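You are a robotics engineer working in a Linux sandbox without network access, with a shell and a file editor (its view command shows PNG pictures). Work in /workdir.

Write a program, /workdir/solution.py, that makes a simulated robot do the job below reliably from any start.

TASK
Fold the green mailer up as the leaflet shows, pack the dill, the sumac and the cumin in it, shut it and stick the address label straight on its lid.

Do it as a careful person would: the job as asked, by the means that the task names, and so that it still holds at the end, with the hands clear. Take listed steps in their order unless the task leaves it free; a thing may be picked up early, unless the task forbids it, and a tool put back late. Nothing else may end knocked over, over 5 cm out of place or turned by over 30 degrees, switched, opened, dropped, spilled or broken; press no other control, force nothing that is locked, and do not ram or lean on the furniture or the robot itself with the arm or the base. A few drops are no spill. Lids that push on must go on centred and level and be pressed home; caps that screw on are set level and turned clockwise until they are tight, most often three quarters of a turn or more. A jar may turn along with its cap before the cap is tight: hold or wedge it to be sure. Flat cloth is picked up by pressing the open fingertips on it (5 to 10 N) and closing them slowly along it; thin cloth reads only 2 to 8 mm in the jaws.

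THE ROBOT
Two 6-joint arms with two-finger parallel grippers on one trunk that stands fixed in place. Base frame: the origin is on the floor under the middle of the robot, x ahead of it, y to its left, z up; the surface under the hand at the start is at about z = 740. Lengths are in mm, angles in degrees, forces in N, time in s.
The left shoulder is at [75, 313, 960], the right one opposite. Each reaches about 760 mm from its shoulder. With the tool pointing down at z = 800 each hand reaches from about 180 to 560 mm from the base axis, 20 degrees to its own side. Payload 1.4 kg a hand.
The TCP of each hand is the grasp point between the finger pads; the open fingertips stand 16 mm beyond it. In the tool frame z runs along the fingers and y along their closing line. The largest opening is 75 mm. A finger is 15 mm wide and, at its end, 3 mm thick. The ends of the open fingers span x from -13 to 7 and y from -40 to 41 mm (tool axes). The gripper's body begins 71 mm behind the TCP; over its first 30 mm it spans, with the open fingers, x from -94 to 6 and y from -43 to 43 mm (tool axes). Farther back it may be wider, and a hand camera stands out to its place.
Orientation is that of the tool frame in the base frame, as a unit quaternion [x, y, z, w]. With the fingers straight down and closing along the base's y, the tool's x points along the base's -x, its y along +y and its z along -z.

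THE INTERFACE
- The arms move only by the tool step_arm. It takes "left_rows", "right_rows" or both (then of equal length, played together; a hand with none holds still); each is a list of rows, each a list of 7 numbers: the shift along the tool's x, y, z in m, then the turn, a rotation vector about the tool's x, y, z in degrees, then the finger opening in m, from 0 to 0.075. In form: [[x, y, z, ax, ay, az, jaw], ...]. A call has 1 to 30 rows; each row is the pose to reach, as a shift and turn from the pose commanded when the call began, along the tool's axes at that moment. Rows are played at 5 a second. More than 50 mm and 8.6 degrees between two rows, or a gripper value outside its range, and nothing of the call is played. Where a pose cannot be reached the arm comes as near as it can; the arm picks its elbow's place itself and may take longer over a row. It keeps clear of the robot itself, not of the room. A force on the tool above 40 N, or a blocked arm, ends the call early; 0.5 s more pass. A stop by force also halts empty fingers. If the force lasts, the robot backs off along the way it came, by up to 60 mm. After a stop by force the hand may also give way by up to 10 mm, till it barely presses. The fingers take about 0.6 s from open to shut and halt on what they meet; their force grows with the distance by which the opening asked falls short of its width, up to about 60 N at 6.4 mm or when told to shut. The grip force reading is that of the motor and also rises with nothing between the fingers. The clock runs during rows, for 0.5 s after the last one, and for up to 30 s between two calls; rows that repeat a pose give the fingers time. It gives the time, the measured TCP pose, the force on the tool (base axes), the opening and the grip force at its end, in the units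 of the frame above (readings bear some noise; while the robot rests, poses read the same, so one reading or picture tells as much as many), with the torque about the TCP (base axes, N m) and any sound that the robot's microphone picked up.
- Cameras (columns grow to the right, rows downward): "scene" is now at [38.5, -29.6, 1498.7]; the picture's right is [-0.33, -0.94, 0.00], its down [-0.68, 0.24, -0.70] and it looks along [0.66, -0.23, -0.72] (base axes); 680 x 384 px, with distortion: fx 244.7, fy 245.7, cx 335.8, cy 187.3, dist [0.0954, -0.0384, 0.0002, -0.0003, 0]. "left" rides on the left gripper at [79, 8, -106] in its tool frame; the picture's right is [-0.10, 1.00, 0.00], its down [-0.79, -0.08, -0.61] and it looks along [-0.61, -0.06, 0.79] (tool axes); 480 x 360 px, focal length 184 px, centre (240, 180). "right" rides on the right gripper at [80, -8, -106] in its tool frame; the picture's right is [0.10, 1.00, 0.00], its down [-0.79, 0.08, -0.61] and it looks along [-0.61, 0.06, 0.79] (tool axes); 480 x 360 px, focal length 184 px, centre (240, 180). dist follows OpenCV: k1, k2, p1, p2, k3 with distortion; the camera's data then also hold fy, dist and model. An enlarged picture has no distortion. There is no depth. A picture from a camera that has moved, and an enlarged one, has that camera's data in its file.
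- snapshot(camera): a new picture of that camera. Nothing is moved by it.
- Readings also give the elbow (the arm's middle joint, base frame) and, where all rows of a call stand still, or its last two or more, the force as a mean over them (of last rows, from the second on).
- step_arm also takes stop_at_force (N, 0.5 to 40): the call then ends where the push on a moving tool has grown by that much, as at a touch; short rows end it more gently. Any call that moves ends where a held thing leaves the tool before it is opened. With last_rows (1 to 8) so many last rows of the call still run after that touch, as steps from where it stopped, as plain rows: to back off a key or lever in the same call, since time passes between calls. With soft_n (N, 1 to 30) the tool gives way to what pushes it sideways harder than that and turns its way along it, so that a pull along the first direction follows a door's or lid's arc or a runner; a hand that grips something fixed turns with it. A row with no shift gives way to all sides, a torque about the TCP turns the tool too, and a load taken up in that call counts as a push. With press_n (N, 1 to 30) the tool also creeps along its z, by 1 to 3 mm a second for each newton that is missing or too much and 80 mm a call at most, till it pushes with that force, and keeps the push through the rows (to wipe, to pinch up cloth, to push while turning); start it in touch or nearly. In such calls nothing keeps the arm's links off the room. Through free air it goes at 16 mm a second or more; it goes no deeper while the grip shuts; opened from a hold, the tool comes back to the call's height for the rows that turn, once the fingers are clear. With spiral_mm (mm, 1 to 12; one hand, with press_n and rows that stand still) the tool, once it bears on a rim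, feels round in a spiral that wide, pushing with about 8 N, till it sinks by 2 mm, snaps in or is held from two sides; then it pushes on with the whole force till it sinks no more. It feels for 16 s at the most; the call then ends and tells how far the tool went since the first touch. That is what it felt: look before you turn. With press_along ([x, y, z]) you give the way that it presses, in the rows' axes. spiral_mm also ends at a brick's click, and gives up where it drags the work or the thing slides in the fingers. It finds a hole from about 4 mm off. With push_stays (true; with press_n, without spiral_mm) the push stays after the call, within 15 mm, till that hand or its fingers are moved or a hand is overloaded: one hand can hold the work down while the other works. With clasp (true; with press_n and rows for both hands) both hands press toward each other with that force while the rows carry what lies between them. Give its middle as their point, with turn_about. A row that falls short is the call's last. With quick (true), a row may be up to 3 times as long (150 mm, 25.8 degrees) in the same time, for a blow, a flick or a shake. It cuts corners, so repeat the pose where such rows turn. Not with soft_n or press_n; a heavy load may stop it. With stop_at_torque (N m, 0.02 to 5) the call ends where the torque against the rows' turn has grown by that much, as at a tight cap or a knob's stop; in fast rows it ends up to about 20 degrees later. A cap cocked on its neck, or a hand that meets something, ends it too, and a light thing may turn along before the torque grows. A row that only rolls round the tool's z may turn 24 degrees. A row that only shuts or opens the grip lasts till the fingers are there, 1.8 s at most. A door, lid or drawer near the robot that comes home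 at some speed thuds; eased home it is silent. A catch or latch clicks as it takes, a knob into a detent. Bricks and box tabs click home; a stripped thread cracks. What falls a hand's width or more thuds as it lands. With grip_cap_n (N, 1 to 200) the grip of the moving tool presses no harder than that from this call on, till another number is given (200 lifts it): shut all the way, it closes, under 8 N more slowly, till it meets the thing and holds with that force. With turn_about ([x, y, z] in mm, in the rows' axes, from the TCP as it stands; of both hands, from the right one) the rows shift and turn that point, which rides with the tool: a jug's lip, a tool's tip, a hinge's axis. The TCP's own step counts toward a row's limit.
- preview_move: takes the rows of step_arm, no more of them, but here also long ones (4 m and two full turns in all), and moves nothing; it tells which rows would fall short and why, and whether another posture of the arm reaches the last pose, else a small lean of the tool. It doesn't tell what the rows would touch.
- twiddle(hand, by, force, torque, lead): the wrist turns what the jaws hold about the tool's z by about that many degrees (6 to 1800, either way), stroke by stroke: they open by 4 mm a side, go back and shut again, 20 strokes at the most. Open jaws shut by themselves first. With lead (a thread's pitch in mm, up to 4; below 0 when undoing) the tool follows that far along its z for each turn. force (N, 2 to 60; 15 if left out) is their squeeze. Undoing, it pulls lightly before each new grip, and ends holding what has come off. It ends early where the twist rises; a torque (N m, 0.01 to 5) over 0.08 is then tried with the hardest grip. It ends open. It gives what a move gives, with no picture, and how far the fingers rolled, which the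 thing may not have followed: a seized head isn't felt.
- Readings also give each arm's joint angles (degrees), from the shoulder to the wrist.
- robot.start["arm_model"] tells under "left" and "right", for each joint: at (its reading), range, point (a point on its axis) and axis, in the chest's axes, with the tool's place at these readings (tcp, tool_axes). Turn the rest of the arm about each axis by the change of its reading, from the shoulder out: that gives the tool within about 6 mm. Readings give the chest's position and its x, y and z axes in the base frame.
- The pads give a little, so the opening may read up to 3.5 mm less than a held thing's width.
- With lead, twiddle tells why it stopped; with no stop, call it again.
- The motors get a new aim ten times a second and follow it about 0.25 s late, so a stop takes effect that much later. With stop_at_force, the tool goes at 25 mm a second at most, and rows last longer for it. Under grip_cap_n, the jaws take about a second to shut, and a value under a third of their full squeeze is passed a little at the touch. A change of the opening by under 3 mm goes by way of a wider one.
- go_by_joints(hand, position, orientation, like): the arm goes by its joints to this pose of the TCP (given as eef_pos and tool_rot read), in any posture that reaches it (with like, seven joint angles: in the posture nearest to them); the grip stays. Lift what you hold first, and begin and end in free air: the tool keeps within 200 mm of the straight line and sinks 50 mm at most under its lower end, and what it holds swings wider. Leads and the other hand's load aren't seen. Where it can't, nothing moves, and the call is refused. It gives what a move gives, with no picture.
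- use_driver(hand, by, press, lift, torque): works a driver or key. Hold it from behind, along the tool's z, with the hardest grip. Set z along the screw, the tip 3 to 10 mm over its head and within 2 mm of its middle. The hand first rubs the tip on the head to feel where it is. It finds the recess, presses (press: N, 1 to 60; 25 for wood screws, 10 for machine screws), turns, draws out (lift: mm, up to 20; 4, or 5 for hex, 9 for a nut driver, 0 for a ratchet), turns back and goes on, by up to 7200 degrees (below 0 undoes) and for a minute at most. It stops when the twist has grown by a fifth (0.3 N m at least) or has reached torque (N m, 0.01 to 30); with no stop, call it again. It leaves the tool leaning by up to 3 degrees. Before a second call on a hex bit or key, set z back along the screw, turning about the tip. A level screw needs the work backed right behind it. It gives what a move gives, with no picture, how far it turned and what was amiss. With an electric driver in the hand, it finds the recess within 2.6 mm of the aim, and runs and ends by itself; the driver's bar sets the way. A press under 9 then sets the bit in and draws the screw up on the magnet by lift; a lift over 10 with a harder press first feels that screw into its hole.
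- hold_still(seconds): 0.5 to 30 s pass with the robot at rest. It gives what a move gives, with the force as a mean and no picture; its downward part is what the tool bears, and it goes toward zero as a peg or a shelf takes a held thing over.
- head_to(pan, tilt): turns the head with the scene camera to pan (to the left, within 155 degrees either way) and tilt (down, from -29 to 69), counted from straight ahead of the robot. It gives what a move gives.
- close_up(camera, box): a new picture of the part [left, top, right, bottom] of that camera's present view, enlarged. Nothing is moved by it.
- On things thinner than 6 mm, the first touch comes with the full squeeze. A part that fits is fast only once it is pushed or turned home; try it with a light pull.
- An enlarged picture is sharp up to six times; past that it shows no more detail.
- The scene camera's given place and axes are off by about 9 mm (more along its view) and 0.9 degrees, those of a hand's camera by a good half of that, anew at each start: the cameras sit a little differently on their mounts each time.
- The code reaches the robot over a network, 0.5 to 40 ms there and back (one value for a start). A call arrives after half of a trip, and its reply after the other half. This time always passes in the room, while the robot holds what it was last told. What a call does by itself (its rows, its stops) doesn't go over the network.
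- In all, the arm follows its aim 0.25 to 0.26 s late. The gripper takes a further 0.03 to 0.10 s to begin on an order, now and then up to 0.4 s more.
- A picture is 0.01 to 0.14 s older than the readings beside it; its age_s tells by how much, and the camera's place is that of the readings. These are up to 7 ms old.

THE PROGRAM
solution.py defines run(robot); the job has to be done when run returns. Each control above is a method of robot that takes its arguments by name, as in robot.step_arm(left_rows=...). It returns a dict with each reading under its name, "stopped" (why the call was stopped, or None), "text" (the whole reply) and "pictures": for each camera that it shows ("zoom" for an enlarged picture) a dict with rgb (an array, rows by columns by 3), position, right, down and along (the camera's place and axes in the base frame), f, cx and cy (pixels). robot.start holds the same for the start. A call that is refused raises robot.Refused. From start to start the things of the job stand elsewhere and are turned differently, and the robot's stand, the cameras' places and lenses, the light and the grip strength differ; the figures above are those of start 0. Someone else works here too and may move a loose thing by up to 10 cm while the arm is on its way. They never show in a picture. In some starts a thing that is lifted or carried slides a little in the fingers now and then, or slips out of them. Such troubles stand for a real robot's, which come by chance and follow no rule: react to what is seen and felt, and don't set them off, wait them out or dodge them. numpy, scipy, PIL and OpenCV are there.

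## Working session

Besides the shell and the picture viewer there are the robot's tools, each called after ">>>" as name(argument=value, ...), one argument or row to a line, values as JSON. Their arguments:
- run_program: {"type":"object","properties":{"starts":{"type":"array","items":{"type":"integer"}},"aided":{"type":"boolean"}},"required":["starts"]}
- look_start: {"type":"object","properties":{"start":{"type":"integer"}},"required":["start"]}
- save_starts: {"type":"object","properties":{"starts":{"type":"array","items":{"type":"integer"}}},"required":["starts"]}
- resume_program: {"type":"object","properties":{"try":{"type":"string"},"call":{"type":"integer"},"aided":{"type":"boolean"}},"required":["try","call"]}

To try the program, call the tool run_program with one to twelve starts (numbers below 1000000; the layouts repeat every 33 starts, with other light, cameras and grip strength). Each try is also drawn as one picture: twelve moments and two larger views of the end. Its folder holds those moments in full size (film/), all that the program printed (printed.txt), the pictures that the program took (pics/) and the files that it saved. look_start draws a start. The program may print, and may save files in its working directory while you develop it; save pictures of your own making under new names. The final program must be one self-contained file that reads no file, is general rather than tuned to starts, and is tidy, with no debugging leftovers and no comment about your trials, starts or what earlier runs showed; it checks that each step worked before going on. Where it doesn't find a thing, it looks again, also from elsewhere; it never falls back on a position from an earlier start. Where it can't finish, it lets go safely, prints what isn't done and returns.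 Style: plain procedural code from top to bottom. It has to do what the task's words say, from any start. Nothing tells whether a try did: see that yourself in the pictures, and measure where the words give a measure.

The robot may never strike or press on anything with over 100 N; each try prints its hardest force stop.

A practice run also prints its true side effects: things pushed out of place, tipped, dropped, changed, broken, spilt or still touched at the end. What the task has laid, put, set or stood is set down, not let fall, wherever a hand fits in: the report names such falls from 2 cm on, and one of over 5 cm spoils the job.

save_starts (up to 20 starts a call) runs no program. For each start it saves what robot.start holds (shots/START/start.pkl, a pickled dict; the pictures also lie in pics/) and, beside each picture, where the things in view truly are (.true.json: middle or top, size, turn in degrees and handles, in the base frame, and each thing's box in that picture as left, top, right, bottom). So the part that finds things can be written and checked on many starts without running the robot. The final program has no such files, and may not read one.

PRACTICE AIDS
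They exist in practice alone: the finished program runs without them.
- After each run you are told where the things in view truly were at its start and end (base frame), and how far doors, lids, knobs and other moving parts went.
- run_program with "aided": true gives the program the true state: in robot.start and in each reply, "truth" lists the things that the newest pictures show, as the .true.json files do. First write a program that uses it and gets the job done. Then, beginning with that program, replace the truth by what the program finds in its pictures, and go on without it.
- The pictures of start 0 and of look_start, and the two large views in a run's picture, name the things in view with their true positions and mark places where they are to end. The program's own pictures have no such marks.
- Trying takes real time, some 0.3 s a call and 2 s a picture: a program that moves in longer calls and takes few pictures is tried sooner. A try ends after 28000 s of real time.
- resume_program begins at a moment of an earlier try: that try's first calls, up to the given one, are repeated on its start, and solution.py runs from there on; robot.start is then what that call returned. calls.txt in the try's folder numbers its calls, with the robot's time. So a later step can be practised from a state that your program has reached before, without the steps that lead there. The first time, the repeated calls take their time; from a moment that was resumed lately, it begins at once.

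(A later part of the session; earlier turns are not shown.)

```bash
cd /workdir; ls src dev; wc -l src/*; cat src/p6_pack.py
```

```text
dev:
a1.py
a2.py
a3.py
a4.py
b.sh
build.py
cal.py
calc.py
cases.pkl
chk.py
clr.py
ctl.py
ctl2.py
e1.py
e10.py
e11.py
e12.py
e13.py
e2.py
e3.py
e4.py
e5.py
e6.py
e7.py
e8.py
e9.py
ed.py
final.py
fit0.py
geo.py
index.py
kin.py
l.sh
last.sh
layouts.pkl
lib0.py
lk.py
mk.sh
mock.py
mock2.py
mockx.py
mont.py
off.py
pic.py
show.py
st.py
t1.py
tl.py
tm.py
vis.py
viz.py

src:
aids.py
p1_arm.py
p2_see.py
p3_box.py
p3_things.py
p4_ready.py
p5_fold.py
p6_pack.py
p7_label.py
p8_run.py
   205 src/aids.py
   330 src/p1_arm.py
   313 src/p2_see.py
   288 src/p3_box.py
   116 src/p3_things.py
    98 src/p4_ready.py
   528 src/p5_fold.py
   359 src/p6_pack.py
   173 src/p7_label.py
    71 src/p8_run.py
  2481 total


# ---------------------------------------------------------------- packing

def tin_aim(P, heading, lean, jaw, lift=0, tilt=(0, 0, 0)):
    """The left hand on a tin that stands on the point P. It leans toward the heading, and tilts the tin with it."""
    R = turn(0, 0, heading) @ turn(*tilt)
    slant = np.linalg.norm(tilt)
    middle = P + (21 * sin(slant) + 11 * cos(slant) + lift) * UP
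    return middle + R @ [(20 - lean) / 6, 0, (lean - 20) / 12 - 6], R @ grip_axes(0, lean), jaw, np.zeros(3)


def to_shoulder(P):
    """How far and at what heading the left shoulder lies from the point P."""
    way = (S["model"][LEFT]["point"][0] - P)[:2]
    return np.linalg.norm(way), np.degrees(np.arctan2(way[1], way[0]))


def tin_approach(name):
    """The most upright way to take a tin: the heading toward which the hand leans, and its lean. None if it is too far."""
    P, others = S["tins"][name], [Q for key, Q in S["tins"].items() if key != name]
    if in_mailer(P):
        return S["box"][2] + 180, 20
    for lean in range(20, 51, 5):
        for heading in to_shoulder(P)[1] + np.array([-30, -15, 0, 15]):
            aim = tin_aim(P, heading, lean, 64)
            camera, q = aim[0] + aim[1] @ [88, 0, -134], reach(LEFT, aim)
            if q is not None and q[2] > 40 and all(np.linalg.norm(camera - Q) > 62 for Q in others):
                return heading, lean
    return None


def nearer(P):
    """A point from P toward the left shoulder, at which the hand is free to turn."""
    far, heading = to_shoulder(P)
    return P + max(far - 530, 0) * np.array([cos(heading), sin(heading), 0])


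def fetch(name):
    """Draws a tin that stands too far off toward the robot, with the shut fingertips on its top."""
    far, heading = to_shoulder(S["tins"][name])
    toward = np.array([cos(heading), sin(heading), 0])
    top, R = S["tins"][name] + (TIN + 3) * UP - 6 * toward, turn(0, 0, heading) @ grip_axes(-90, 62)

    def aim(way, gap=0, push=0):
        return top + way * toward + gap * UP, R, 0, push * (0.3 * toward * (way > 0) - UP)

    way = max(far - 625, 30)
    swing(LEFT, aim(20, 90))
    move(step=20, left=[aim(0, 16)])
    trim(LEFT)
    move(step=4, left=[aim(0), aim(0, 0, 8)])
    rq("fetch", LEFT); peek(to_box(top), 80)
    move(step=8, left=[aim(5, 0, 8), aim(way / 2, 0, 8)])
    rq("fetch", LEFT); peek(to_box(top), 80)
    move(step=8, left=[aim(way, 0, 8), aim(way), aim(way, 30)])
    swing(LEFT, parked(LEFT))
    S["tins"][name] = find_tin(name, S["tins"][name] + way * toward)


def over_mailer(x, y, lift, lean, jaw=0):
    return tin_aim(to_world([x, y, CARD]), S["box"][2] + 180, lean, jaw, lift, (-8, min(0, 26 - lean), 0))


def holds_tin():
    move(left=[changed(LEFT, jaw=0)] * 2)
    return 18 < opening(LEFT) < 48


def sight_tin(name, way):
    """Brings the open left hand over a tin, and finds the tin anew with that hand's camera."""
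    P = S["tins"][name]
    if in_mailer(P):
        travel(left=[over_mailer(-170, -45, 90, 20, 58), over_mailer(to_box(P)[0], -20, 75, 20, 58), tin_aim(P, *way, 58, 55)])
    else:
        travel(left=[tin_aim(nearer(P), *way, 66, 90), tin_aim(P, *way, 66, 60), tin_aim(P, *way, 66, 32)])
    trim(LEFT)
    seen, share = see_tin(hand_view(LEFT)[0], name, P, 40)
    note_tin(name, seen, share)
    if share > 0.3 and np.linalg.norm(seen - P) < (15 if in_mailer(P) else 28):
        S["tins"][name] = seen
    elif not in_mailer(P):
        raise Trouble(f"the {name} is not where it was seen")


def take_tin(name):
    """Grips a tin, after drawing it nearer if need be. Gives the tin's foot, and the hand's heading and lean."""
    for _ in range(5):
        if tin_approach(name):
            sight_tin(name, tin_approach(name))
        P, way, jaw = S["tins"][name], tin_approach(name), S["aim"][LEFT][2]
        if way:
            move(step=12, left=[tin_aim(P, *way, jaw, 30), tin_aim(P, *way, jaw)])
            move(left=[tin_aim(P, *way, jaw) for jaw in (50, 42, 34)])
            if not holds_tin():
                raise Trouble(f"the hand missed the {name}")
            rq("tin", LEFT)
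            return P, *way
        fetch(name)
    raise Trouble(f"the {name} is out of reach")


def pack_tin(name, slot):
    """Sets a tin down at that X in the mailer. If the way there is barred, it goes back where it stood."""
    P, heading, lean = take_tin(name)
    grip = S["aim"][LEFT]
    way_in = [raised(grip, 38), tin_aim(nearer(P), heading, lean, 0, 38)]
    way_in += [over_mailer(x, y, lift, lean) for x, y, lift in ((-200, -45, 44), (-150, -45, 70), (slot, -20, 70))]
    try:
        S["carrying"] = True
        move(step=30, left=([raised(grip, 30)] if in_mailer(P) else way_in) + [over_mailer(slot, 3, 35 if in_mailer(P) else 56, lean)])
        trim(LEFT)
        move(step=14, left=[over_mailer(slot, 3, 8, lean)])
        move(step=3, left=[over_mailer(slot, 3, 0, lean)])
    except Trouble:
        S["carrying"] = False
        if holds_tin():
            move(step=25, left=[raised(S["aim"][LEFT], 60), raised(grip, 90), raised(grip, 10), grip])
        raise
    S["carrying"] = False
    rq("set", LEFT)
    move(left=[over_mailer(slot, 3, 0, lean, jaw) for jaw in (38, 45, 52, 52)])
    move(step=30, left=[over_mailer(x, y, lift, lean, 52) for x, y, lift in ((slot, -2, 60), (slot, -20, 72), (-170, -45, 90))])
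    locate()
    S["tins"][name] = find_tin(name, to_world([slot, 3, CARD]))
    S["packed"].add(name)


def in_slot(name, slot):
    return name in S["packed"] and (np.abs(to_box(S["tins"][name])[:2] - [slot, 3]) < [10, 19]).all()


def pack():
    """Packs the tins in a row, from right to left. One that has to be drawn nearer first comes last."""
    S["tins"] = {name: find_tin(name, P) for name, P in S["tins"].items()}
    S.setdefault("order", sorted(TINS, key=lambda name: tin_approach(name) is None))
    for name, slot in zip(S["order"], (48, 0, -48)):
        if not in_slot(name, slot):
            pack_tin(name, slot)
        if not in_slot(name, slot):
            raise Trouble(f"the {name} is not in its place in the mailer")


# ---------------------------------------------------------------- shutting

def lid_aim(hand, x, h, ahead, lean, jaw, push=(0, 0, 0)):
    """A hand from the side with its fingers flat to the lid, h above the lid's crease and ahead of its plane."""
    R = panel(S["fold"], "lid")[1] @ turn(-90, 0, 0)
    P = on(S["fold"], "lid", [SIDE[hand] * x, 99 + h, CARD / 2 + ahead])
    return pose(P, R @ own_axes(hand, 0, lean), jaw, push)


def beside(hand):
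    return pose([SIDE[hand] * 180, -20, 115], own_axes(hand, -15, 35, -5), 40)


def tuck_aim(angle, push=0, gap=0, x=-15):
    fold, Q = dict(S["fold"], tuck=angle), own_axes(RIGHT, 0, 24, np.interp(angle, [0, 40, 80, 126], [-10, 4, 0, -12]))
    flex = np.interp(angle, [0, 12, 55, 85], [0, 8, 7, 0])
    return touching(on(fold, "tuck", [x, 226, -gap]) - [0, flex, 0], panel(fold, "tuck")[1][:, 2], Q, push)


def bend(hand, aim_at, reached, peak, push, braced):
    """Pushes a flap round its crease bit by bit, as hard as it takes, and gives the angle that it got to.

    A braced other hand pushes back as hard.
    """
    holder, angles, steer, stuck = other(hand), np.arange(0, peak + 30, 2), np.zeros(3), 0
    held = S["aim"][holder]
    p0, R0 = held[:2]
    path = np.array([aim_at(angle)[0] for angle in angles])
    for _ in range(20):
        p, R = where(holder)
        goal = min(reached + np.interp(reached, [20, 60], [14, 22]), peak + 6)
        aim = aim_at(goal)
        load = aim_at(reached - np.interp(reached, [20, 60], [8, -6]), push * np.interp(reached, [35, 75], [1, 0.45]))[3] + steer
        paths = {hand: [(p + R @ R0.T @ (aim[0] - p0), *aim[1:3], load)] * 2}
        if braced:
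            paths[holder] = [(*held[:3], held[3] - load * [1, 1, 0])]
        move(step=8, **paths)
        p, R = where(holder)
        errors = path - p0 - R0 @ R.T @ (where(hand)[0] - p)
        k = np.linalg.norm(errors, axis=1).argmin()
        reached, stuck = angles[k], stuck + 1 if angles[k] < reached + 3 and push > 7 else 0
        rq("bend %d %.1f %s" % (reached, push, fmt(steer, 1)), *HANDS); peek((0, 30, 110), 130)
        if reached >= peak - 2 or stuck > 3:
            break
        push = np.clip(push + 0.1 * (goal - reached - 3), 0, 12)
        steer = np.clip(0.8 * steer + 0.15 * errors[k], -3, 3) * braced
    return reached


def fold_tuck():
    """The left hand holds the lid by its edge while the right bends the tuck flap over."""
    approach(left=[lid_aim(LEFT, 170, 70, 19, 60, 75), lid_aim(LEFT, 145, 56, 19, 66, 75)])
    move(step=20, left=[lid_aim(LEFT, 64, 32, 19, 68, 75)])
    move(step=6, left=[lid_aim(LEFT, 64, 32, 0, 68, 34)])
    trim(LEFT)
    move(left=[lid_aim(LEFT, 64, 32, 0, 68, jaw) for jaw in (20, 8, 0, 0)])
    need_card(LEFT)
    locate()
    rest, start = dict(S["fold"]), max(S["fold"]["tuck"] - 4, 0)
    S["fold"].update(back=90, lid=10)
    held = lid_aim(LEFT, 64, 32, 0, 68, 0, -4 * UP)
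    move(step=45, left=[held], right=[tuck_aim(start, gap=18, x=150)])
    move(step=25, right=[tuck_aim(start, gap=18), tuck_aim(start, gap=12)])
    trim(RIGHT)
    rq("lid held", *HANDS); peek((0, 30, 120), 130)
    peak = bend(RIGHT, tuck_aim, start, 126, 6, True)
    wait(2)
    peek((0, 30, 120), 130)
    low = 0.55 * peak - 9
    move(step=15, right=[tuck_aim(a) for a in np.linspace(peak, low, 4)] + [tuck_aim(low, gap=15)], left=[held])
    S["fold"] = rest
    move(step=30, right=[changed(RIGHT, d) for d in ([60, -10, 40], [170, -40, 0])], left=[held, lid_aim(LEFT, 64, 32, 0, 68, 0)])
    move(step=30, left=[changed(LEFT, jaw=40), changed(LEFT, [-85, 0, 25], jaw=40), beside(LEFT)])
    locate({"tuck": low + 10})
    rq("let", *HANDS); peek((0, 30, 100), 130)
    need("tuck", 60)


def wing_aim(hand, angle, push=0, gap=0):
    """The front finger on the outside of a wing that stands at angle, the rear finger behind the lid."""
    x = 81.7 + 32 * cos(angle) + (1.4 + gap) * sin(angle) + np.interp(angle, [0, 60, 120, 150], [0, 3.5, 3.5, 0])
    front = 32 * sin(angle) - (1.4 + gap) * cos(angle) + np.interp(angle, [0, 15, 50, 80, 100], [-3, 7, 7, 0, 0])
    jaw = front + np.interp(angle, [100, 125], [9, 1.4]) if angle > 100 else 41
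    load = push * np.array([-SIDE[hand] * sin(angle), -max(cos(angle), 0), 0])
    return lid_aim(hand, x, np.interp(angle, [60, 130], [46, 38]), front - jaw / 2, np.interp(angle, [0, 60, 130], [52, 58, 69]), jaw, load)


def fold_wing(hand):
    """The other hand holds the front wall while this one bends its side's wing in and pinches it flat to the lid."""
    holder, name, peak = other(hand), f"{hand} wing", 148
    start = max(S["fold"][name] - 5, 0)
    hold_front(holder, 91, 25, 33)
    slide(holder, berth(400, 140, 312 if hand == RIGHT else 150), 10)
    behind = wing_aim(hand, start, gap=14)
    travel(**{hand: [lid_aim(hand, 185, 70, 50, 48, 41), shifted_aim(behind, [SIDE[hand] * 45, 0, 12]), behind]})
    trim(hand)
    rq("behind", *HANDS)
    bend(hand, lambda angle, push=0: wing_aim(hand, angle, push), start, 72, 3, False)
    for part in np.split(np.linspace(76, peak, 9), 3):
        move(step=8, **{hand: [wing_aim(hand, a, np.interp(a, [100, 140], [1.5, 1])) for a in part]})
        rq("wing", *HANDS); peek((SIDE[hand] * 60, 40, 100), 90)
    wait(3)
    peek((SIDE[hand] * 60, 40, 100), 90)
    move(step=20, **{hand: [wing_aim(hand, a) for a in (120, 95, 75)]})
    move(step=30, **{hand: [changed(hand, [SIDE[hand] * 55, 0, 30]), beside(hand)]})
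    let_go(holder)
    locate({name: 86})
    rq("let", *HANDS); peek((0, 50, 100), 130)
    need(name, 70)


def right_wing():
    fold_wing(RIGHT)


def left_wing():
    fold_wing(LEFT)


def ridge_aim(angle, load=1, gap=0):
    """The flat of the right fingers on the lid's top edge, with the lid at that angle from upright."""
    P = on({"back": 90, "lid": angle}, "lid", [10, 188, CARD / 2]) + [-25, -3, 2 + gap]
    down = np.interp(angle, [12, 20, 30, 40, 50, 65], [10, 9, 7, 5, 3.5, 2.5])
    return fingertip(P, own_axes(RIGHT, -90, 58, 0), load * np.array([0, -np.interp(angle, [10, 25], [1.5, 0]), -down]))


def lid_angle():
    return S["fold"]["lid"] + S["fold"]["back"] - 90


def lower_lid():
    """Bends the lid down by its top edge, so that it stays half shut."""
    start, peak = lid_angle(), 78
    approach(right=[raised(beside(RIGHT), 60), ridge_aim(start, 0, 55)])
    move(step=15, right=[ridge_aim(start, 0, 14)])
    trim(RIGHT)
    move(step=4, right=[ridge_aim(start, 0), ridge_aim(start, 0.5), ridge_aim(start)])
    rq("ready", RIGHT); peek((0, 20, 90), 130)
    move(step=6, right=[ridge_aim(a) for a in np.linspace(start, peak, 14)])
    wait(3)
    rq("lid", RIGHT); peek((0, 0, 80), 120)
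    move(step=12, right=[ridge_aim(a, 0) for a in (peak, 60, 40)] + [ridge_aim(40, 0, 15)])
    travel(right=[changed(RIGHT, [120, -30, 10])])
    locate({"lid": 44, "tuck": S["fold"]["tuck"]})
    rq("let", RIGHT); peek((0, 0, 80), 120)
    need("lid", 35)


def backstop(push=0, gap=0, lift=0, x=0):
    """The edges of the open left fingers against the back wall."""
    return pose([x, 53 + gap, 30 + lift], own_axes(LEFT, -90, 28, 0), 60, [0, -push, 0])


def steer_aim(lid, tuck, gap=0, x=5):
    """The right hand's front finger on the tuck flap, pushing as hard as that springs back; its rear finger is over the lid."""
    fold, jaw = {"back": 90, "lid": lid, "tuck": tuck}, 44
    P = on(fold, "tuck", [x, 188 + np.interp(lid, [52, 70], [33, 27]), -gap])
    normal, Q = panel(fold, "tuck")[1][:, 2], own_axes(RIGHT, 0, 50, -25)
    push = 0.075 * (tuck - S["fold"]["tuck"]) * normal + np.interp(lid, [52, 70], [0, 2.5]) * panel(fold, "lid")[1][:, 2]
    tip, R = touching(P, normal, Q)[:2]
    return tip + (jaw / 2 + 3) * frame(S["box"])[1] @ [0, cos(25), sin(25)], R, jaw, frame(S["box"])[1] @ push


def home_aim(lid, lean, jaw, push, gap=0):
    """The rear right finger on the middle of the lid, with the front finger opened away from the tuck flap."""
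    P = on({"back": 90, "lid": lid}, "lid", [5, 146, 0]) + (gap - 0.4 * push) * UP
    return fingertip(P - (jaw / 2 + 1) * np.array([0, cos(lean), sin(lean)]), own_axes(RIGHT, 0, 50, -lean), -push * UP, jaw=jaw)


def front_rim_shows():
    """Whether the head sees the front wall's top edge, which a tuck flap outside that wall would hide."""
    cam = zoom_on_mailer(S["fold"])
    owner, P, uv, normal, coloured = visible_edges(cam, S["box"], S["fold"])
    rim = (owner == NAMES.index("front")) & (P[:, 2] > TABLE + 45) & (np.abs(to_box(P)[:, 0]) < 75)
    votes = find_edges(card_look(cam), uv, normal, coloured, 5)[1][rim]
    log("rim", (votes > 0).sum(), (votes < 0).sum(), len(votes))
    return (votes > 0).sum() > max(3, (votes < 0).sum())


def shut():
    """With the left hand behind the mailer, the right pushes the tuck flap in behind the front wall and the lid home."""
    if lid_angle() > 85 and front_rim_shows():
        return
    lid, tuck = min(lid_angle(), 60), S["fold"]["tuck"]
    approach(left=[backstop(0, -40, 80, -190), backstop(0, 18, 30, -150), backstop(0, 14, 12)], right=[steer_aim(lid, tuck, 22, 60), steer_aim(lid, tuck, 12)])
    move(step=8, left=[backstop(0, 2)])
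    trim(LEFT)
    trim(RIGHT)
    rq("ready", *HANDS); peek((0, 0, 70), 110)
    more, half, away = {hand: np.zeros(3) for hand in HANDS}, np.clip(51, lid + 2, lid + 9), frame(S["box"])[1][:, 1]
    way = [(half, t) for t in np.linspace(tuck + 10, 116, 5)] + [(max(a, half), t) for a, t in ((52, 118), (58, 118), (64, 118), (71, 116))]
    for lid_goal, tuck_goal in way:
        aims = {RIGHT: steer_aim(lid_goal, tuck_goal)}
        aims[LEFT] = backstop(max(0, aims[RIGHT][3] @ away - 0.7))
        move(step=5, **{hand: [(*aim[:3], aim[3] + more[hand])] * 2 for hand, aim in aims.items()})
        rq("steer %s" % fmt(more[RIGHT], 1), *HANDS); peek((0, 0, 70), 110)
        for hand, aim in aims.items():
            more[hand] = np.clip(more[hand] + 0.17 * (aim[0] - where(hand)[0]), -3, 3)
    move(step=2.5, left=[backstop(0, 1)], right=[home_aim(*way) for way in ((68, 17, 52, 4), (73, 9, 60, 6))])
    rq("open", *HANDS); peek((0, 0, 70), 110)
    move(step=4, left=[backstop(0, 3)], right=[home_aim(84, 3, 60, 9)])
    rq("down", *HANDS); peek((0, 0, 70), 110)
    move(step=25, left=[backstop(0, 14, 12), backstop(0, 18, 30, -150), backstop(0, -40, 80, -190)])
    move(step=4, right=[home_aim(91, 0, 60, 12)])
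    wait(5)
    rq("home", RIGHT); peek((0, 0, 70), 110)
    if where(RIGHT)[0][2] > TABLE + LID + 9:
        raise Trouble("the lid did not go all the way down")
    move(step=20, right=[home_aim(91, 0, 60, 0), home_aim(91, 0, 60, 0, 40), beside(RIGHT)])
    wait(2)
    S["fold"].update(back=91, lid=91, tuck=88)
    locate()
    rq("free", RIGHT); peek((0, 0, 60), 110); log(true_angles())
    if not front_rim_shows():
        raise Trouble("the tuck flap is not behind the front wall")
    need("lid", 75)
```

```bash
cd /workdir; cat src/p1_arm.py src/p8_run.py
```

```text
"""Folds the green mailer, packs the three tins, shuts it and labels it.

Lengths are in mm, angles in degrees, forces in N. The box frame has its origin under the middle of
the mailer's base, X along the front wall to the robot's right, Y toward the lid and Z up.
"""
import re
from contextlib import suppress

import cv2
import numpy as np
from scipy.optimize import least_squares
from scipy.spatial.transform import Rotation

LEFT, RIGHT = HANDS = ("left", "right")
SIDE = {LEFT: -1, RIGHT: 1}
TABLE = 740.0
UP = np.array([0.0, 0.0, 1.0])
JOINTS = [0, 1, 3, 4, 5, 6]
TIP = 16.0
PLATFORM = np.array([160.0, 880.0])  # front and top of what the arms stand on
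GIVE = np.array([0.16, 0.16, 0.16, 4.7, 4.7, 4.7])  # degrees a joint yields for each N m
STICK = np.array([0.1, 0.25, 0.14, 1.3, 0.6, 0.5])  # degrees a moving joint trails by friction
USUAL = np.r_[np.zeros(18), 0.4, 0, 0]  # an arm's calibration before it is measured
S = {}  # what is known of the robot and the things


class Trouble(Exception):
    """A step of the job did not work."""


# ---------------------------------------------------------------- geometry

def other(hand):
    return LEFT if hand == RIGHT else RIGHT


def sin(a):
    return np.sin(np.radians(a))


def cos(a):
    return np.cos(np.radians(a))


def unit(v):
    return np.asarray(v, float) / np.linalg.norm(v)


def cross(a, b):
    return np.array([a[1] * b[2] - a[2] * b[1], a[2] * b[0] - a[0] * b[2], a[0] * b[1] - a[1] * b[0]])


def turn(x, y, z):
    """The rotation matrix of a rotation vector."""
    return cv2.Rodrigues(np.radians([x, y, z]))[0]


def turn_of(R):
    return np.degrees(Rotation.from_matrix(R).as_rotvec())


def frame(place):
    """Origin and axes of a thing that lies on the table at (x, y, yaw)."""
    return np.array([place[0], place[1], TABLE]), turn(0, 0, place[2])


def to_world(P, place=None):
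    o, R = frame(S["box"] if place is None else place)
    return o + np.asarray(P, float) @ R.T


def to_box(P, place=None):
    o, R = frame(S["box"] if place is None else place)
    return (np.asarray(P, float) - o) @ R


# ---------------------------------------------------------------- the arms

def ask(tool, **arguments):
    """Calls the robot, and counts the clicks that it hears."""
    reply = getattr(S["robot"], tool)(**arguments)
    S["clicks"] += reply.get("text", "").count("click")
    return reply


def arm_model(start, hand):
    m = start["arm_model"][hand]
    C, o = np.array(start["chest axes"], float).T, np.array(start["chest position"], float)
    axes = Rotation.from_matrix(C @ np.array(m["tool_axes"]).T).as_matrix()
    return dict(at=np.array(m["at"])[JOINTS], range=np.array(m["range"])[JOINTS],
                point=np.array(m["point"])[JOINTS] @ C.T + o,
                axis=np.array([unit(a) for a in np.array(m["axis"])[JOINTS]]) @ C.T,
                tcp=C @ np.array(m["tcp"]) + o, axes=axes)


def chain(hand, q):
    """TCP, tool axes, joint points and joint axes as the motors tell them."""
    m = S["model"][hand]
    R, t, points, axes = np.eye(3), np.zeros(3), [], []
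    for p, a, angle in zip(m["point"], m["axis"], q - m["at"]):
        points.append(R @ p + t)
        axes.append(R @ a)
        Q = turn(*(a * angle))
        t, R = t + R @ (p - Q @ p), R @ Q
    return R @ m["tcp"] + t, R @ m["axes"], np.array(points), np.array(axes)


def true_chain(hand, q, cal=None):
    """The same, corrected for joint offsets, sag and the place of the arm's foot."""
    cal = S["cal"][hand] if cal is None else cal
    p, R, points, axes = chain(hand, q)
    masses = np.array([(points[2] + points[3]) / 2, (points[3] + points[4]) / 2, points[5], p + R @ [-38, 0, -95]])
    weights = np.array([0.98, 0.47, 0.4, 0.7]) * 9.81e-3
    q = q + cal[:6]
    for k, usual in enumerate((4.8, 0.3, 0.0)):
        lever = weights[k:] @ (masses[k:] - points[k + 2])
        q[k + 2] += cal[18 + k] * (lever[0] * axes[k + 2][1] - lever[1] * axes[k + 2][0] - usual)
    p, R, points, axes = chain(hand, q)
    G, foot = turn(*cal[9:12]), points[0]
    return foot + G @ (p - foot) + cal[6:9], G @ R, (points - foot) @ G.T + foot + cal[6:9], axes @ G.T


def solve(hand, tip, R, q):
    """Joint angles that bring the point between the fingertips to tip, and what is left of the error."""
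    low, high = S["model"][hand]["range"].T + [[2], [-2]]
    low[2] = 15
    for _ in range(50):
        p, Q, points, axes = true_chain(hand, q)
        p = p + TIP * Q[:, 2]
        error = np.r_[tip - p, 150 * np.radians(turn_of(R @ Q.T))]
        if np.linalg.norm(error) < 0.1:
            break
        J = np.vstack([np.cross(axes, p - points).T, 150 * axes.T])
        d = np.degrees(np.linalg.solve(J.T @ J + 25 * np.eye(6), J.T @ error))
        q = np.clip(q + d * min(1, 15 / (np.abs(d).max() + 1e-9)), low, high)
    return q, np.linalg.norm(error)


def reach(hand, aim):
    """Joint angles for an aim, or None if the arm can't get there clear of the robot's own platform."""
    d = aim[0] - S["model"][hand]["point"][0]
    for roll in (0, -80, 80):
        q, miss = solve(hand, aim[0], aim[1], np.array([np.degrees(np.arctan2(d[1], d[0])), 40, 90, 45, 90, roll]))
        p, R, points, axes = true_chain(hand, q)
        motor = points[4] + 80 * axes[4] * np.sign((points[5] - points[4]) @ axes[4])
        parts = np.vstack([points[3:], motor, p + R @ [88, 0, -118]])
        if miss < 1 and (np.linalg.norm(np.maximum(parts[:, ::2] - PLATFORM, 0), axis=1) > [62, 62, 62, 42, 36]).all():
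            return q
    return None


def joints(hand):
    return np.array(S["reply"][hand + "_joint angles"], float)[JOINTS]


def reading(hand):
    reply = S["reply"]
    return np.array(reply[hand + "_eef_pos"], float), Rotation.from_quat(reply[hand + "_tool_rot"]).as_matrix()


def where(hand):
    """The point between the fingertips and the tool axes, as they truly are."""
    q = joints(hand)
    p, R = true_chain(hand, q)[:2]
    return p + TIP * R[:, 2] + reading(hand)[0] - chain(hand, q)[0], R


def opening(hand):
    return S["reply"][hand + "_opening"]


def take_over(hand, jaw):
    """Goes on from the measured pose, as the robot does after a stop."""
    S["sent"][hand] = reading(hand)
    S["aim"][hand] = (*where(hand), jaw, np.zeros(3))
    S["q"][hand] = joints(hand)
    S["lead"][hand] = np.zeros(6)
    S["bias"][hand] = np.zeros(3)


def grip_axes(camera, lean_x=0, lean_y=0):
    """Tool axes in the box frame: the camera's side lies at that azimuth, the hand's top leans toward X and Y."""
    x = np.array([cos(camera), sin(camera), 0])
    return turn(-lean_y, lean_x, 0) @ np.column_stack([x, cross(-UP, x), -UP])


def pose(P, Q, jaw, push=(0, 0, 0), place=None):
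    """An aim for a hand, given in the box frame: fingertips at P, axes Q, and the force it is to exert."""
    o, R = frame(S["box"] if place is None else place)
    return o + R @ np.asarray(P, float), R @ Q, jaw, R @ np.asarray(push, float)


def shifted_aim(aim, shift):
    """An aim shifted along the box axes."""
    return (aim[0] + frame(S["box"])[1] @ np.asarray(shift, float), *aim[1:])


def changed(hand, shift=(0, 0, 0), jaw=None, push=None):
    """The hand's present aim, shifted or with another opening or push."""
    tip, R, old_jaw, old_push = shifted_aim(S["aim"][hand], shift)
    return tip, R, old_jaw if jaw is None else jaw, old_push if push is None else frame(S["box"])[1] @ np.asarray(push, float)


def raised(aim, height):
    return (aim[0] + height * UP, *aim[1:])


def between(a, b, t):
    R = a[1] @ turn(*(turn_of(a[1].T @ b[1]) * t))
    return a[0] + (b[0] - a[0]) * t, R, a[2] + (b[2] - a[2]) * t, a[3] + (b[3] - a[3]) * t


def rows_needed(a, b, step):
    angle = np.linalg.norm(turn_of(a[1].T @ b[1]))
    return int(np.ceil(max(0.5, np.linalg.norm(b[0] - a[0]) / step, angle / 6, np.linalg.norm(b[3] - a[3]) / 5)))


def command(hand, aim, slack=12):
    """The pose to send so that the soft, sticky arm comes to this aim."""
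    tip, R, _, push = aim
    q, miss = solve(hand, tip + S["bias"][hand], R, S["q"][hand])
    note_miss(hand, tip, q, miss)
    if miss > slack:
        raise Trouble(f"a pose is out of the {hand} arm's reach")
    _, _, points, axes = true_chain(hand, q)
    S["lead"][hand] = np.clip(S["lead"][hand] + np.clip(2 * (q - S["q"][hand]), -1.2, 1.2), -STICK, STICK)
    S["q"][hand] = q
    return chain(hand, q + S["lead"][hand] + GIVE * (np.cross(axes, tip - points) @ push) / 1000)[:2]


def send(plan, hands, options):
    """Sends the first rows of a plan in one call. Gives the rows that are left."""
    first, sent = plan[0], S["sent"]
    n = 1 + int(max(max(np.linalg.norm(first[hand][0] - sent[hand][0]) / 49,
                        np.linalg.norm(turn_of(sent[hand][1].T @ first[hand][1])) / 8.5) for hand in hands))
    plan = [{hand: between((*sent[hand], first[hand][2], 0), first[hand], (i + 1) / n) for hand in hands}
            for i in range(n)] + plan[1:]
    call = {}
    for hand in hands:
        p0, R0 = sent[hand]
        call[hand + "_rows"] = [[*(R0.T @ (p - p0) / 1000), *turn_of(R0.T @ R), float(np.clip(jaw, 0, 75)) / 1000]
                                for p, R, jaw, _ in (row[hand] for row in plan[:30])]
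    holding = [hand for hand in HANDS if S["aim"][hand][2] == 0 and opening(hand) > 1.2]
    reply = S["reply"] = ask("step_arm", **call, **options)
    sent.update({hand: plan[:30][-1][hand][:2] for hand in hands})
    note_reply(reply)
    short = max(map(float, re.findall(r"short by ([\d.]+) mm", reply["text"])), default=0)
    if reply["stopped"] or short:
        S["adrift"].update(hands)
    if not reply["stopped"] and short < 13:
        return plan[30:]
    slipped = re.search(r"row (\d+).*held thing left", reply["stopped"] or "")
    for hand in hands:
        sent[hand] = reading(hand)
    if slipped and not S["carrying"] and all(opening(hand) > 1.2 for hand in holding):
        return plan[int(slipped[1]):] or plan[-1:]
    for hand in hands:
        take_over(hand, plan[:30][-1][hand][2])
    raise Trouble(reply["stopped"] or "an arm fell short of its aim")


def move(step=35, slack=12, **options):
    """Takes the hands through lists of aims (left=, right=) together. No aim may be out of reach by more than slack."""
    paths = {hand: options.pop(hand) for hand in HANDS if hand in options}
    now, plan = {hand: S["aim"][hand] for hand in paths}, []
    last = {hand: (*S["sent"][hand], now[hand][2], 0) for hand in paths}
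    for k in range(max(len(path) for path in paths.values())):
        goal = {hand: path[min(k, len(path) - 1)] for hand, path in paths.items()}
        n = max(rows_needed(now[hand], goal[hand], step) for hand in paths)
        for i in range(n):
            aims = {hand: between(now[hand], goal[hand], (i + 1) / n) for hand in paths}
            row = {hand: (*command(hand, aim, slack), aim[2], 0) for hand, aim in aims.items()}
            parts = 1 + int(max(max(np.linalg.norm(row[hand][0] - last[hand][0]) / 49,
                                    np.linalg.norm(turn_of(last[hand][1].T @ row[hand][1])) / 8.5) for hand in paths))
            plan += [{hand: between(last[hand], row[hand], (j + 1) / parts) for hand in paths} for j in range(parts)]
            last = row
        now = goal
    for hand in paths:
        jaw = S["aim"][hand][2]
        for row in plan[:-1]:
            jaw = row[hand][2] if abs(row[hand][2] - jaw) > 3.1 else jaw
            row[hand] = (*row[hand][:2], jaw, 0)
    while plan:
        plan = send(plan, list(paths), options)
    S["aim"].update(now)


def trim(hand, within=1.2):
    """Corrects what a hand in free air is still off its aim."""
    for _ in range(3):
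        error = S["aim"][hand][0] - where(hand)[0]
        if np.abs(error).max() < within:
            break
        S["bias"][hand] = np.clip(S["bias"][hand] + 0.8 * error, -12, 12)
        move(**{hand: [S["aim"][hand]]})


def settle(hand):
    """Sends the arm by its joints to its aim, so that the commanded pose is known exactly, as it isn't after a stop."""
    p, R = command(hand, S["aim"][hand], 150)
    S["reply"] = ask("go_by_joints", hand=hand, position=p.tolist(), orientation=Rotation.from_matrix(R).as_quat().tolist(),
                     like=list(S["reply"][hand + "_joint angles"]))
    S["sent"][hand] = p, R
    S["adrift"].discard(hand)


def travel(slack=40, **paths):
    """A move through free air."""
    for hand in paths:
        S["bias"][hand] = np.zeros(3)
        if hand in S["adrift"] and S["aim"][hand][0][2] > TABLE + 80:
            with suppress(S["robot"].Refused):
                settle(hand)
    move(step=45, slack=slack, **paths)


def swing(hand, aim):
    """A wide move through free air, along a straight line in the joints' angles that doesn't dip."""
    start, goal, path = S["q"][hand], reach(hand, aim), []
    if goal is None:
        raise Trouble(f"a pose is out of the {hand} arm's reach")
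    for t in np.linspace(0, 1, 9)[1:-1]:
        p, R = true_chain(hand, start + (goal - start) * t)[:2]
        tip, straight = p + TIP * R[:, 2], between(S["aim"][hand], aim, t)
        path.append((np.r_[tip[:2], max(tip[2], straight[0][2])], R, *straight[2:]))
    travel(slack=150, **{hand: path + [aim]})


def wait(seconds):
    S["reply"] = ask("hold_still", seconds=seconds)


# ---------------------------------------------------------------- the job

# Each step, how often it may be tried, the creases that it bends, and what it is called.
STEPS = [(survey, 2, (), "finding the things"),
         (calibrate_arms, 3, (), "calibrating the arms"),
         (raise_lid, 4, (), "raising the back wall"),
         (move_back, 3, (), "moving the mailer off the table's edge"),
         (raise_front, 3, (), "raising the front wall"),
         (crease_front, 3, (), "creasing the front wall"),
         (crease_back, 3, (), "creasing the back wall"),
         (left_ears, 3, ("left front ear", "left back ear"), "folding the left ears in"),
         (right_ears, 3, ("right front ear", "right back ear"), "folding the right ears in"),
         (left_side, 5, ("left outer", "left top", "left inner"), "rolling the left side in"),
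         (right_side, 4, ("right outer", "right top", "right inner"), "rolling the right side in"),
         (pack, 8, (), "packing the tins"),
         (fold_tuck, 4, ("tuck",), "bending the tuck flap"),
         (right_wing, 3, ("right wing",), "bending the right wing"),
         (left_wing, 3, ("left wing",), "bending the left wing"),
         (lower_lid, 3, ("tuck",), "lowering the lid"),
         (shut, 4, ("tuck",), "shutting the lid"),
         (put_label_on, 5, (), "putting the label on"),
         (press_label, 2, (), "pressing the label down")]


def clear_hands(keep_label):
    """Lets go, draws each hand back along its fingers and parks it."""
    S["carrying"] = False
    for hand in HANDS:
        S["q"][hand] = joints(hand)
        jaw = 0 if keep_label and hand == RIGHT else min(opening(hand) + 22, 75)
        if not is_parked(hand):
            tip, R = where(hand)
            home = unit((parked(hand)[0] - tip) * [1, 1, 0])
            ways = (tip, tip, tip - 45 * R[:, 2] + 25 * UP, tip - 55 * R[:, 2] + 70 * home + 85 * UP)
            move(step=20, slack=150, grip_cap_n=200, **{hand: [(P, R, jaw, np.zeros(3)) for P in ways[:2 if tip[2] > TABLE + 200 else 4]]})
            swing(hand, parked(hand, jaw))
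        settle(hand)


def attempt(step, tries, creases):
    """Does a step. Where that fails, it clears the hands, looks how the mailer stands and tries again."""
    before = {name: S["fold"][name] for name in ("base", "front", "back", "lid", *creases)}
    for k in range(tries):
        try:
            if k:
                clear_hands(S["label"] == "hand")
            if k and step is not survey:
                locate(before)
            step()
            return True
        except (Trouble, S["robot"].Refused, ValueError, cv2.error) as trouble:
            note_trouble(step, trouble)
            print(f"Trouble in {step.__name__}: {trouble}.")
    return False


def run(robot):
    wake_up(robot)
    for k, (step, tries, creases, _) in enumerate(STEPS):
        if not attempt(step, tries, creases):
            for _ in range(2):
                try:
                    clear_hands(False)
                except (Trouble, robot.Refused) as trouble:
                    print(f"Trouble in letting go: {trouble}.")
            print("Not done: " + ", ".join(words for *_, words in STEPS[k:]) + ".")
            return
        mark(step.__name__)
    print("The mailer is folded, packed, shut and labelled.")
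```

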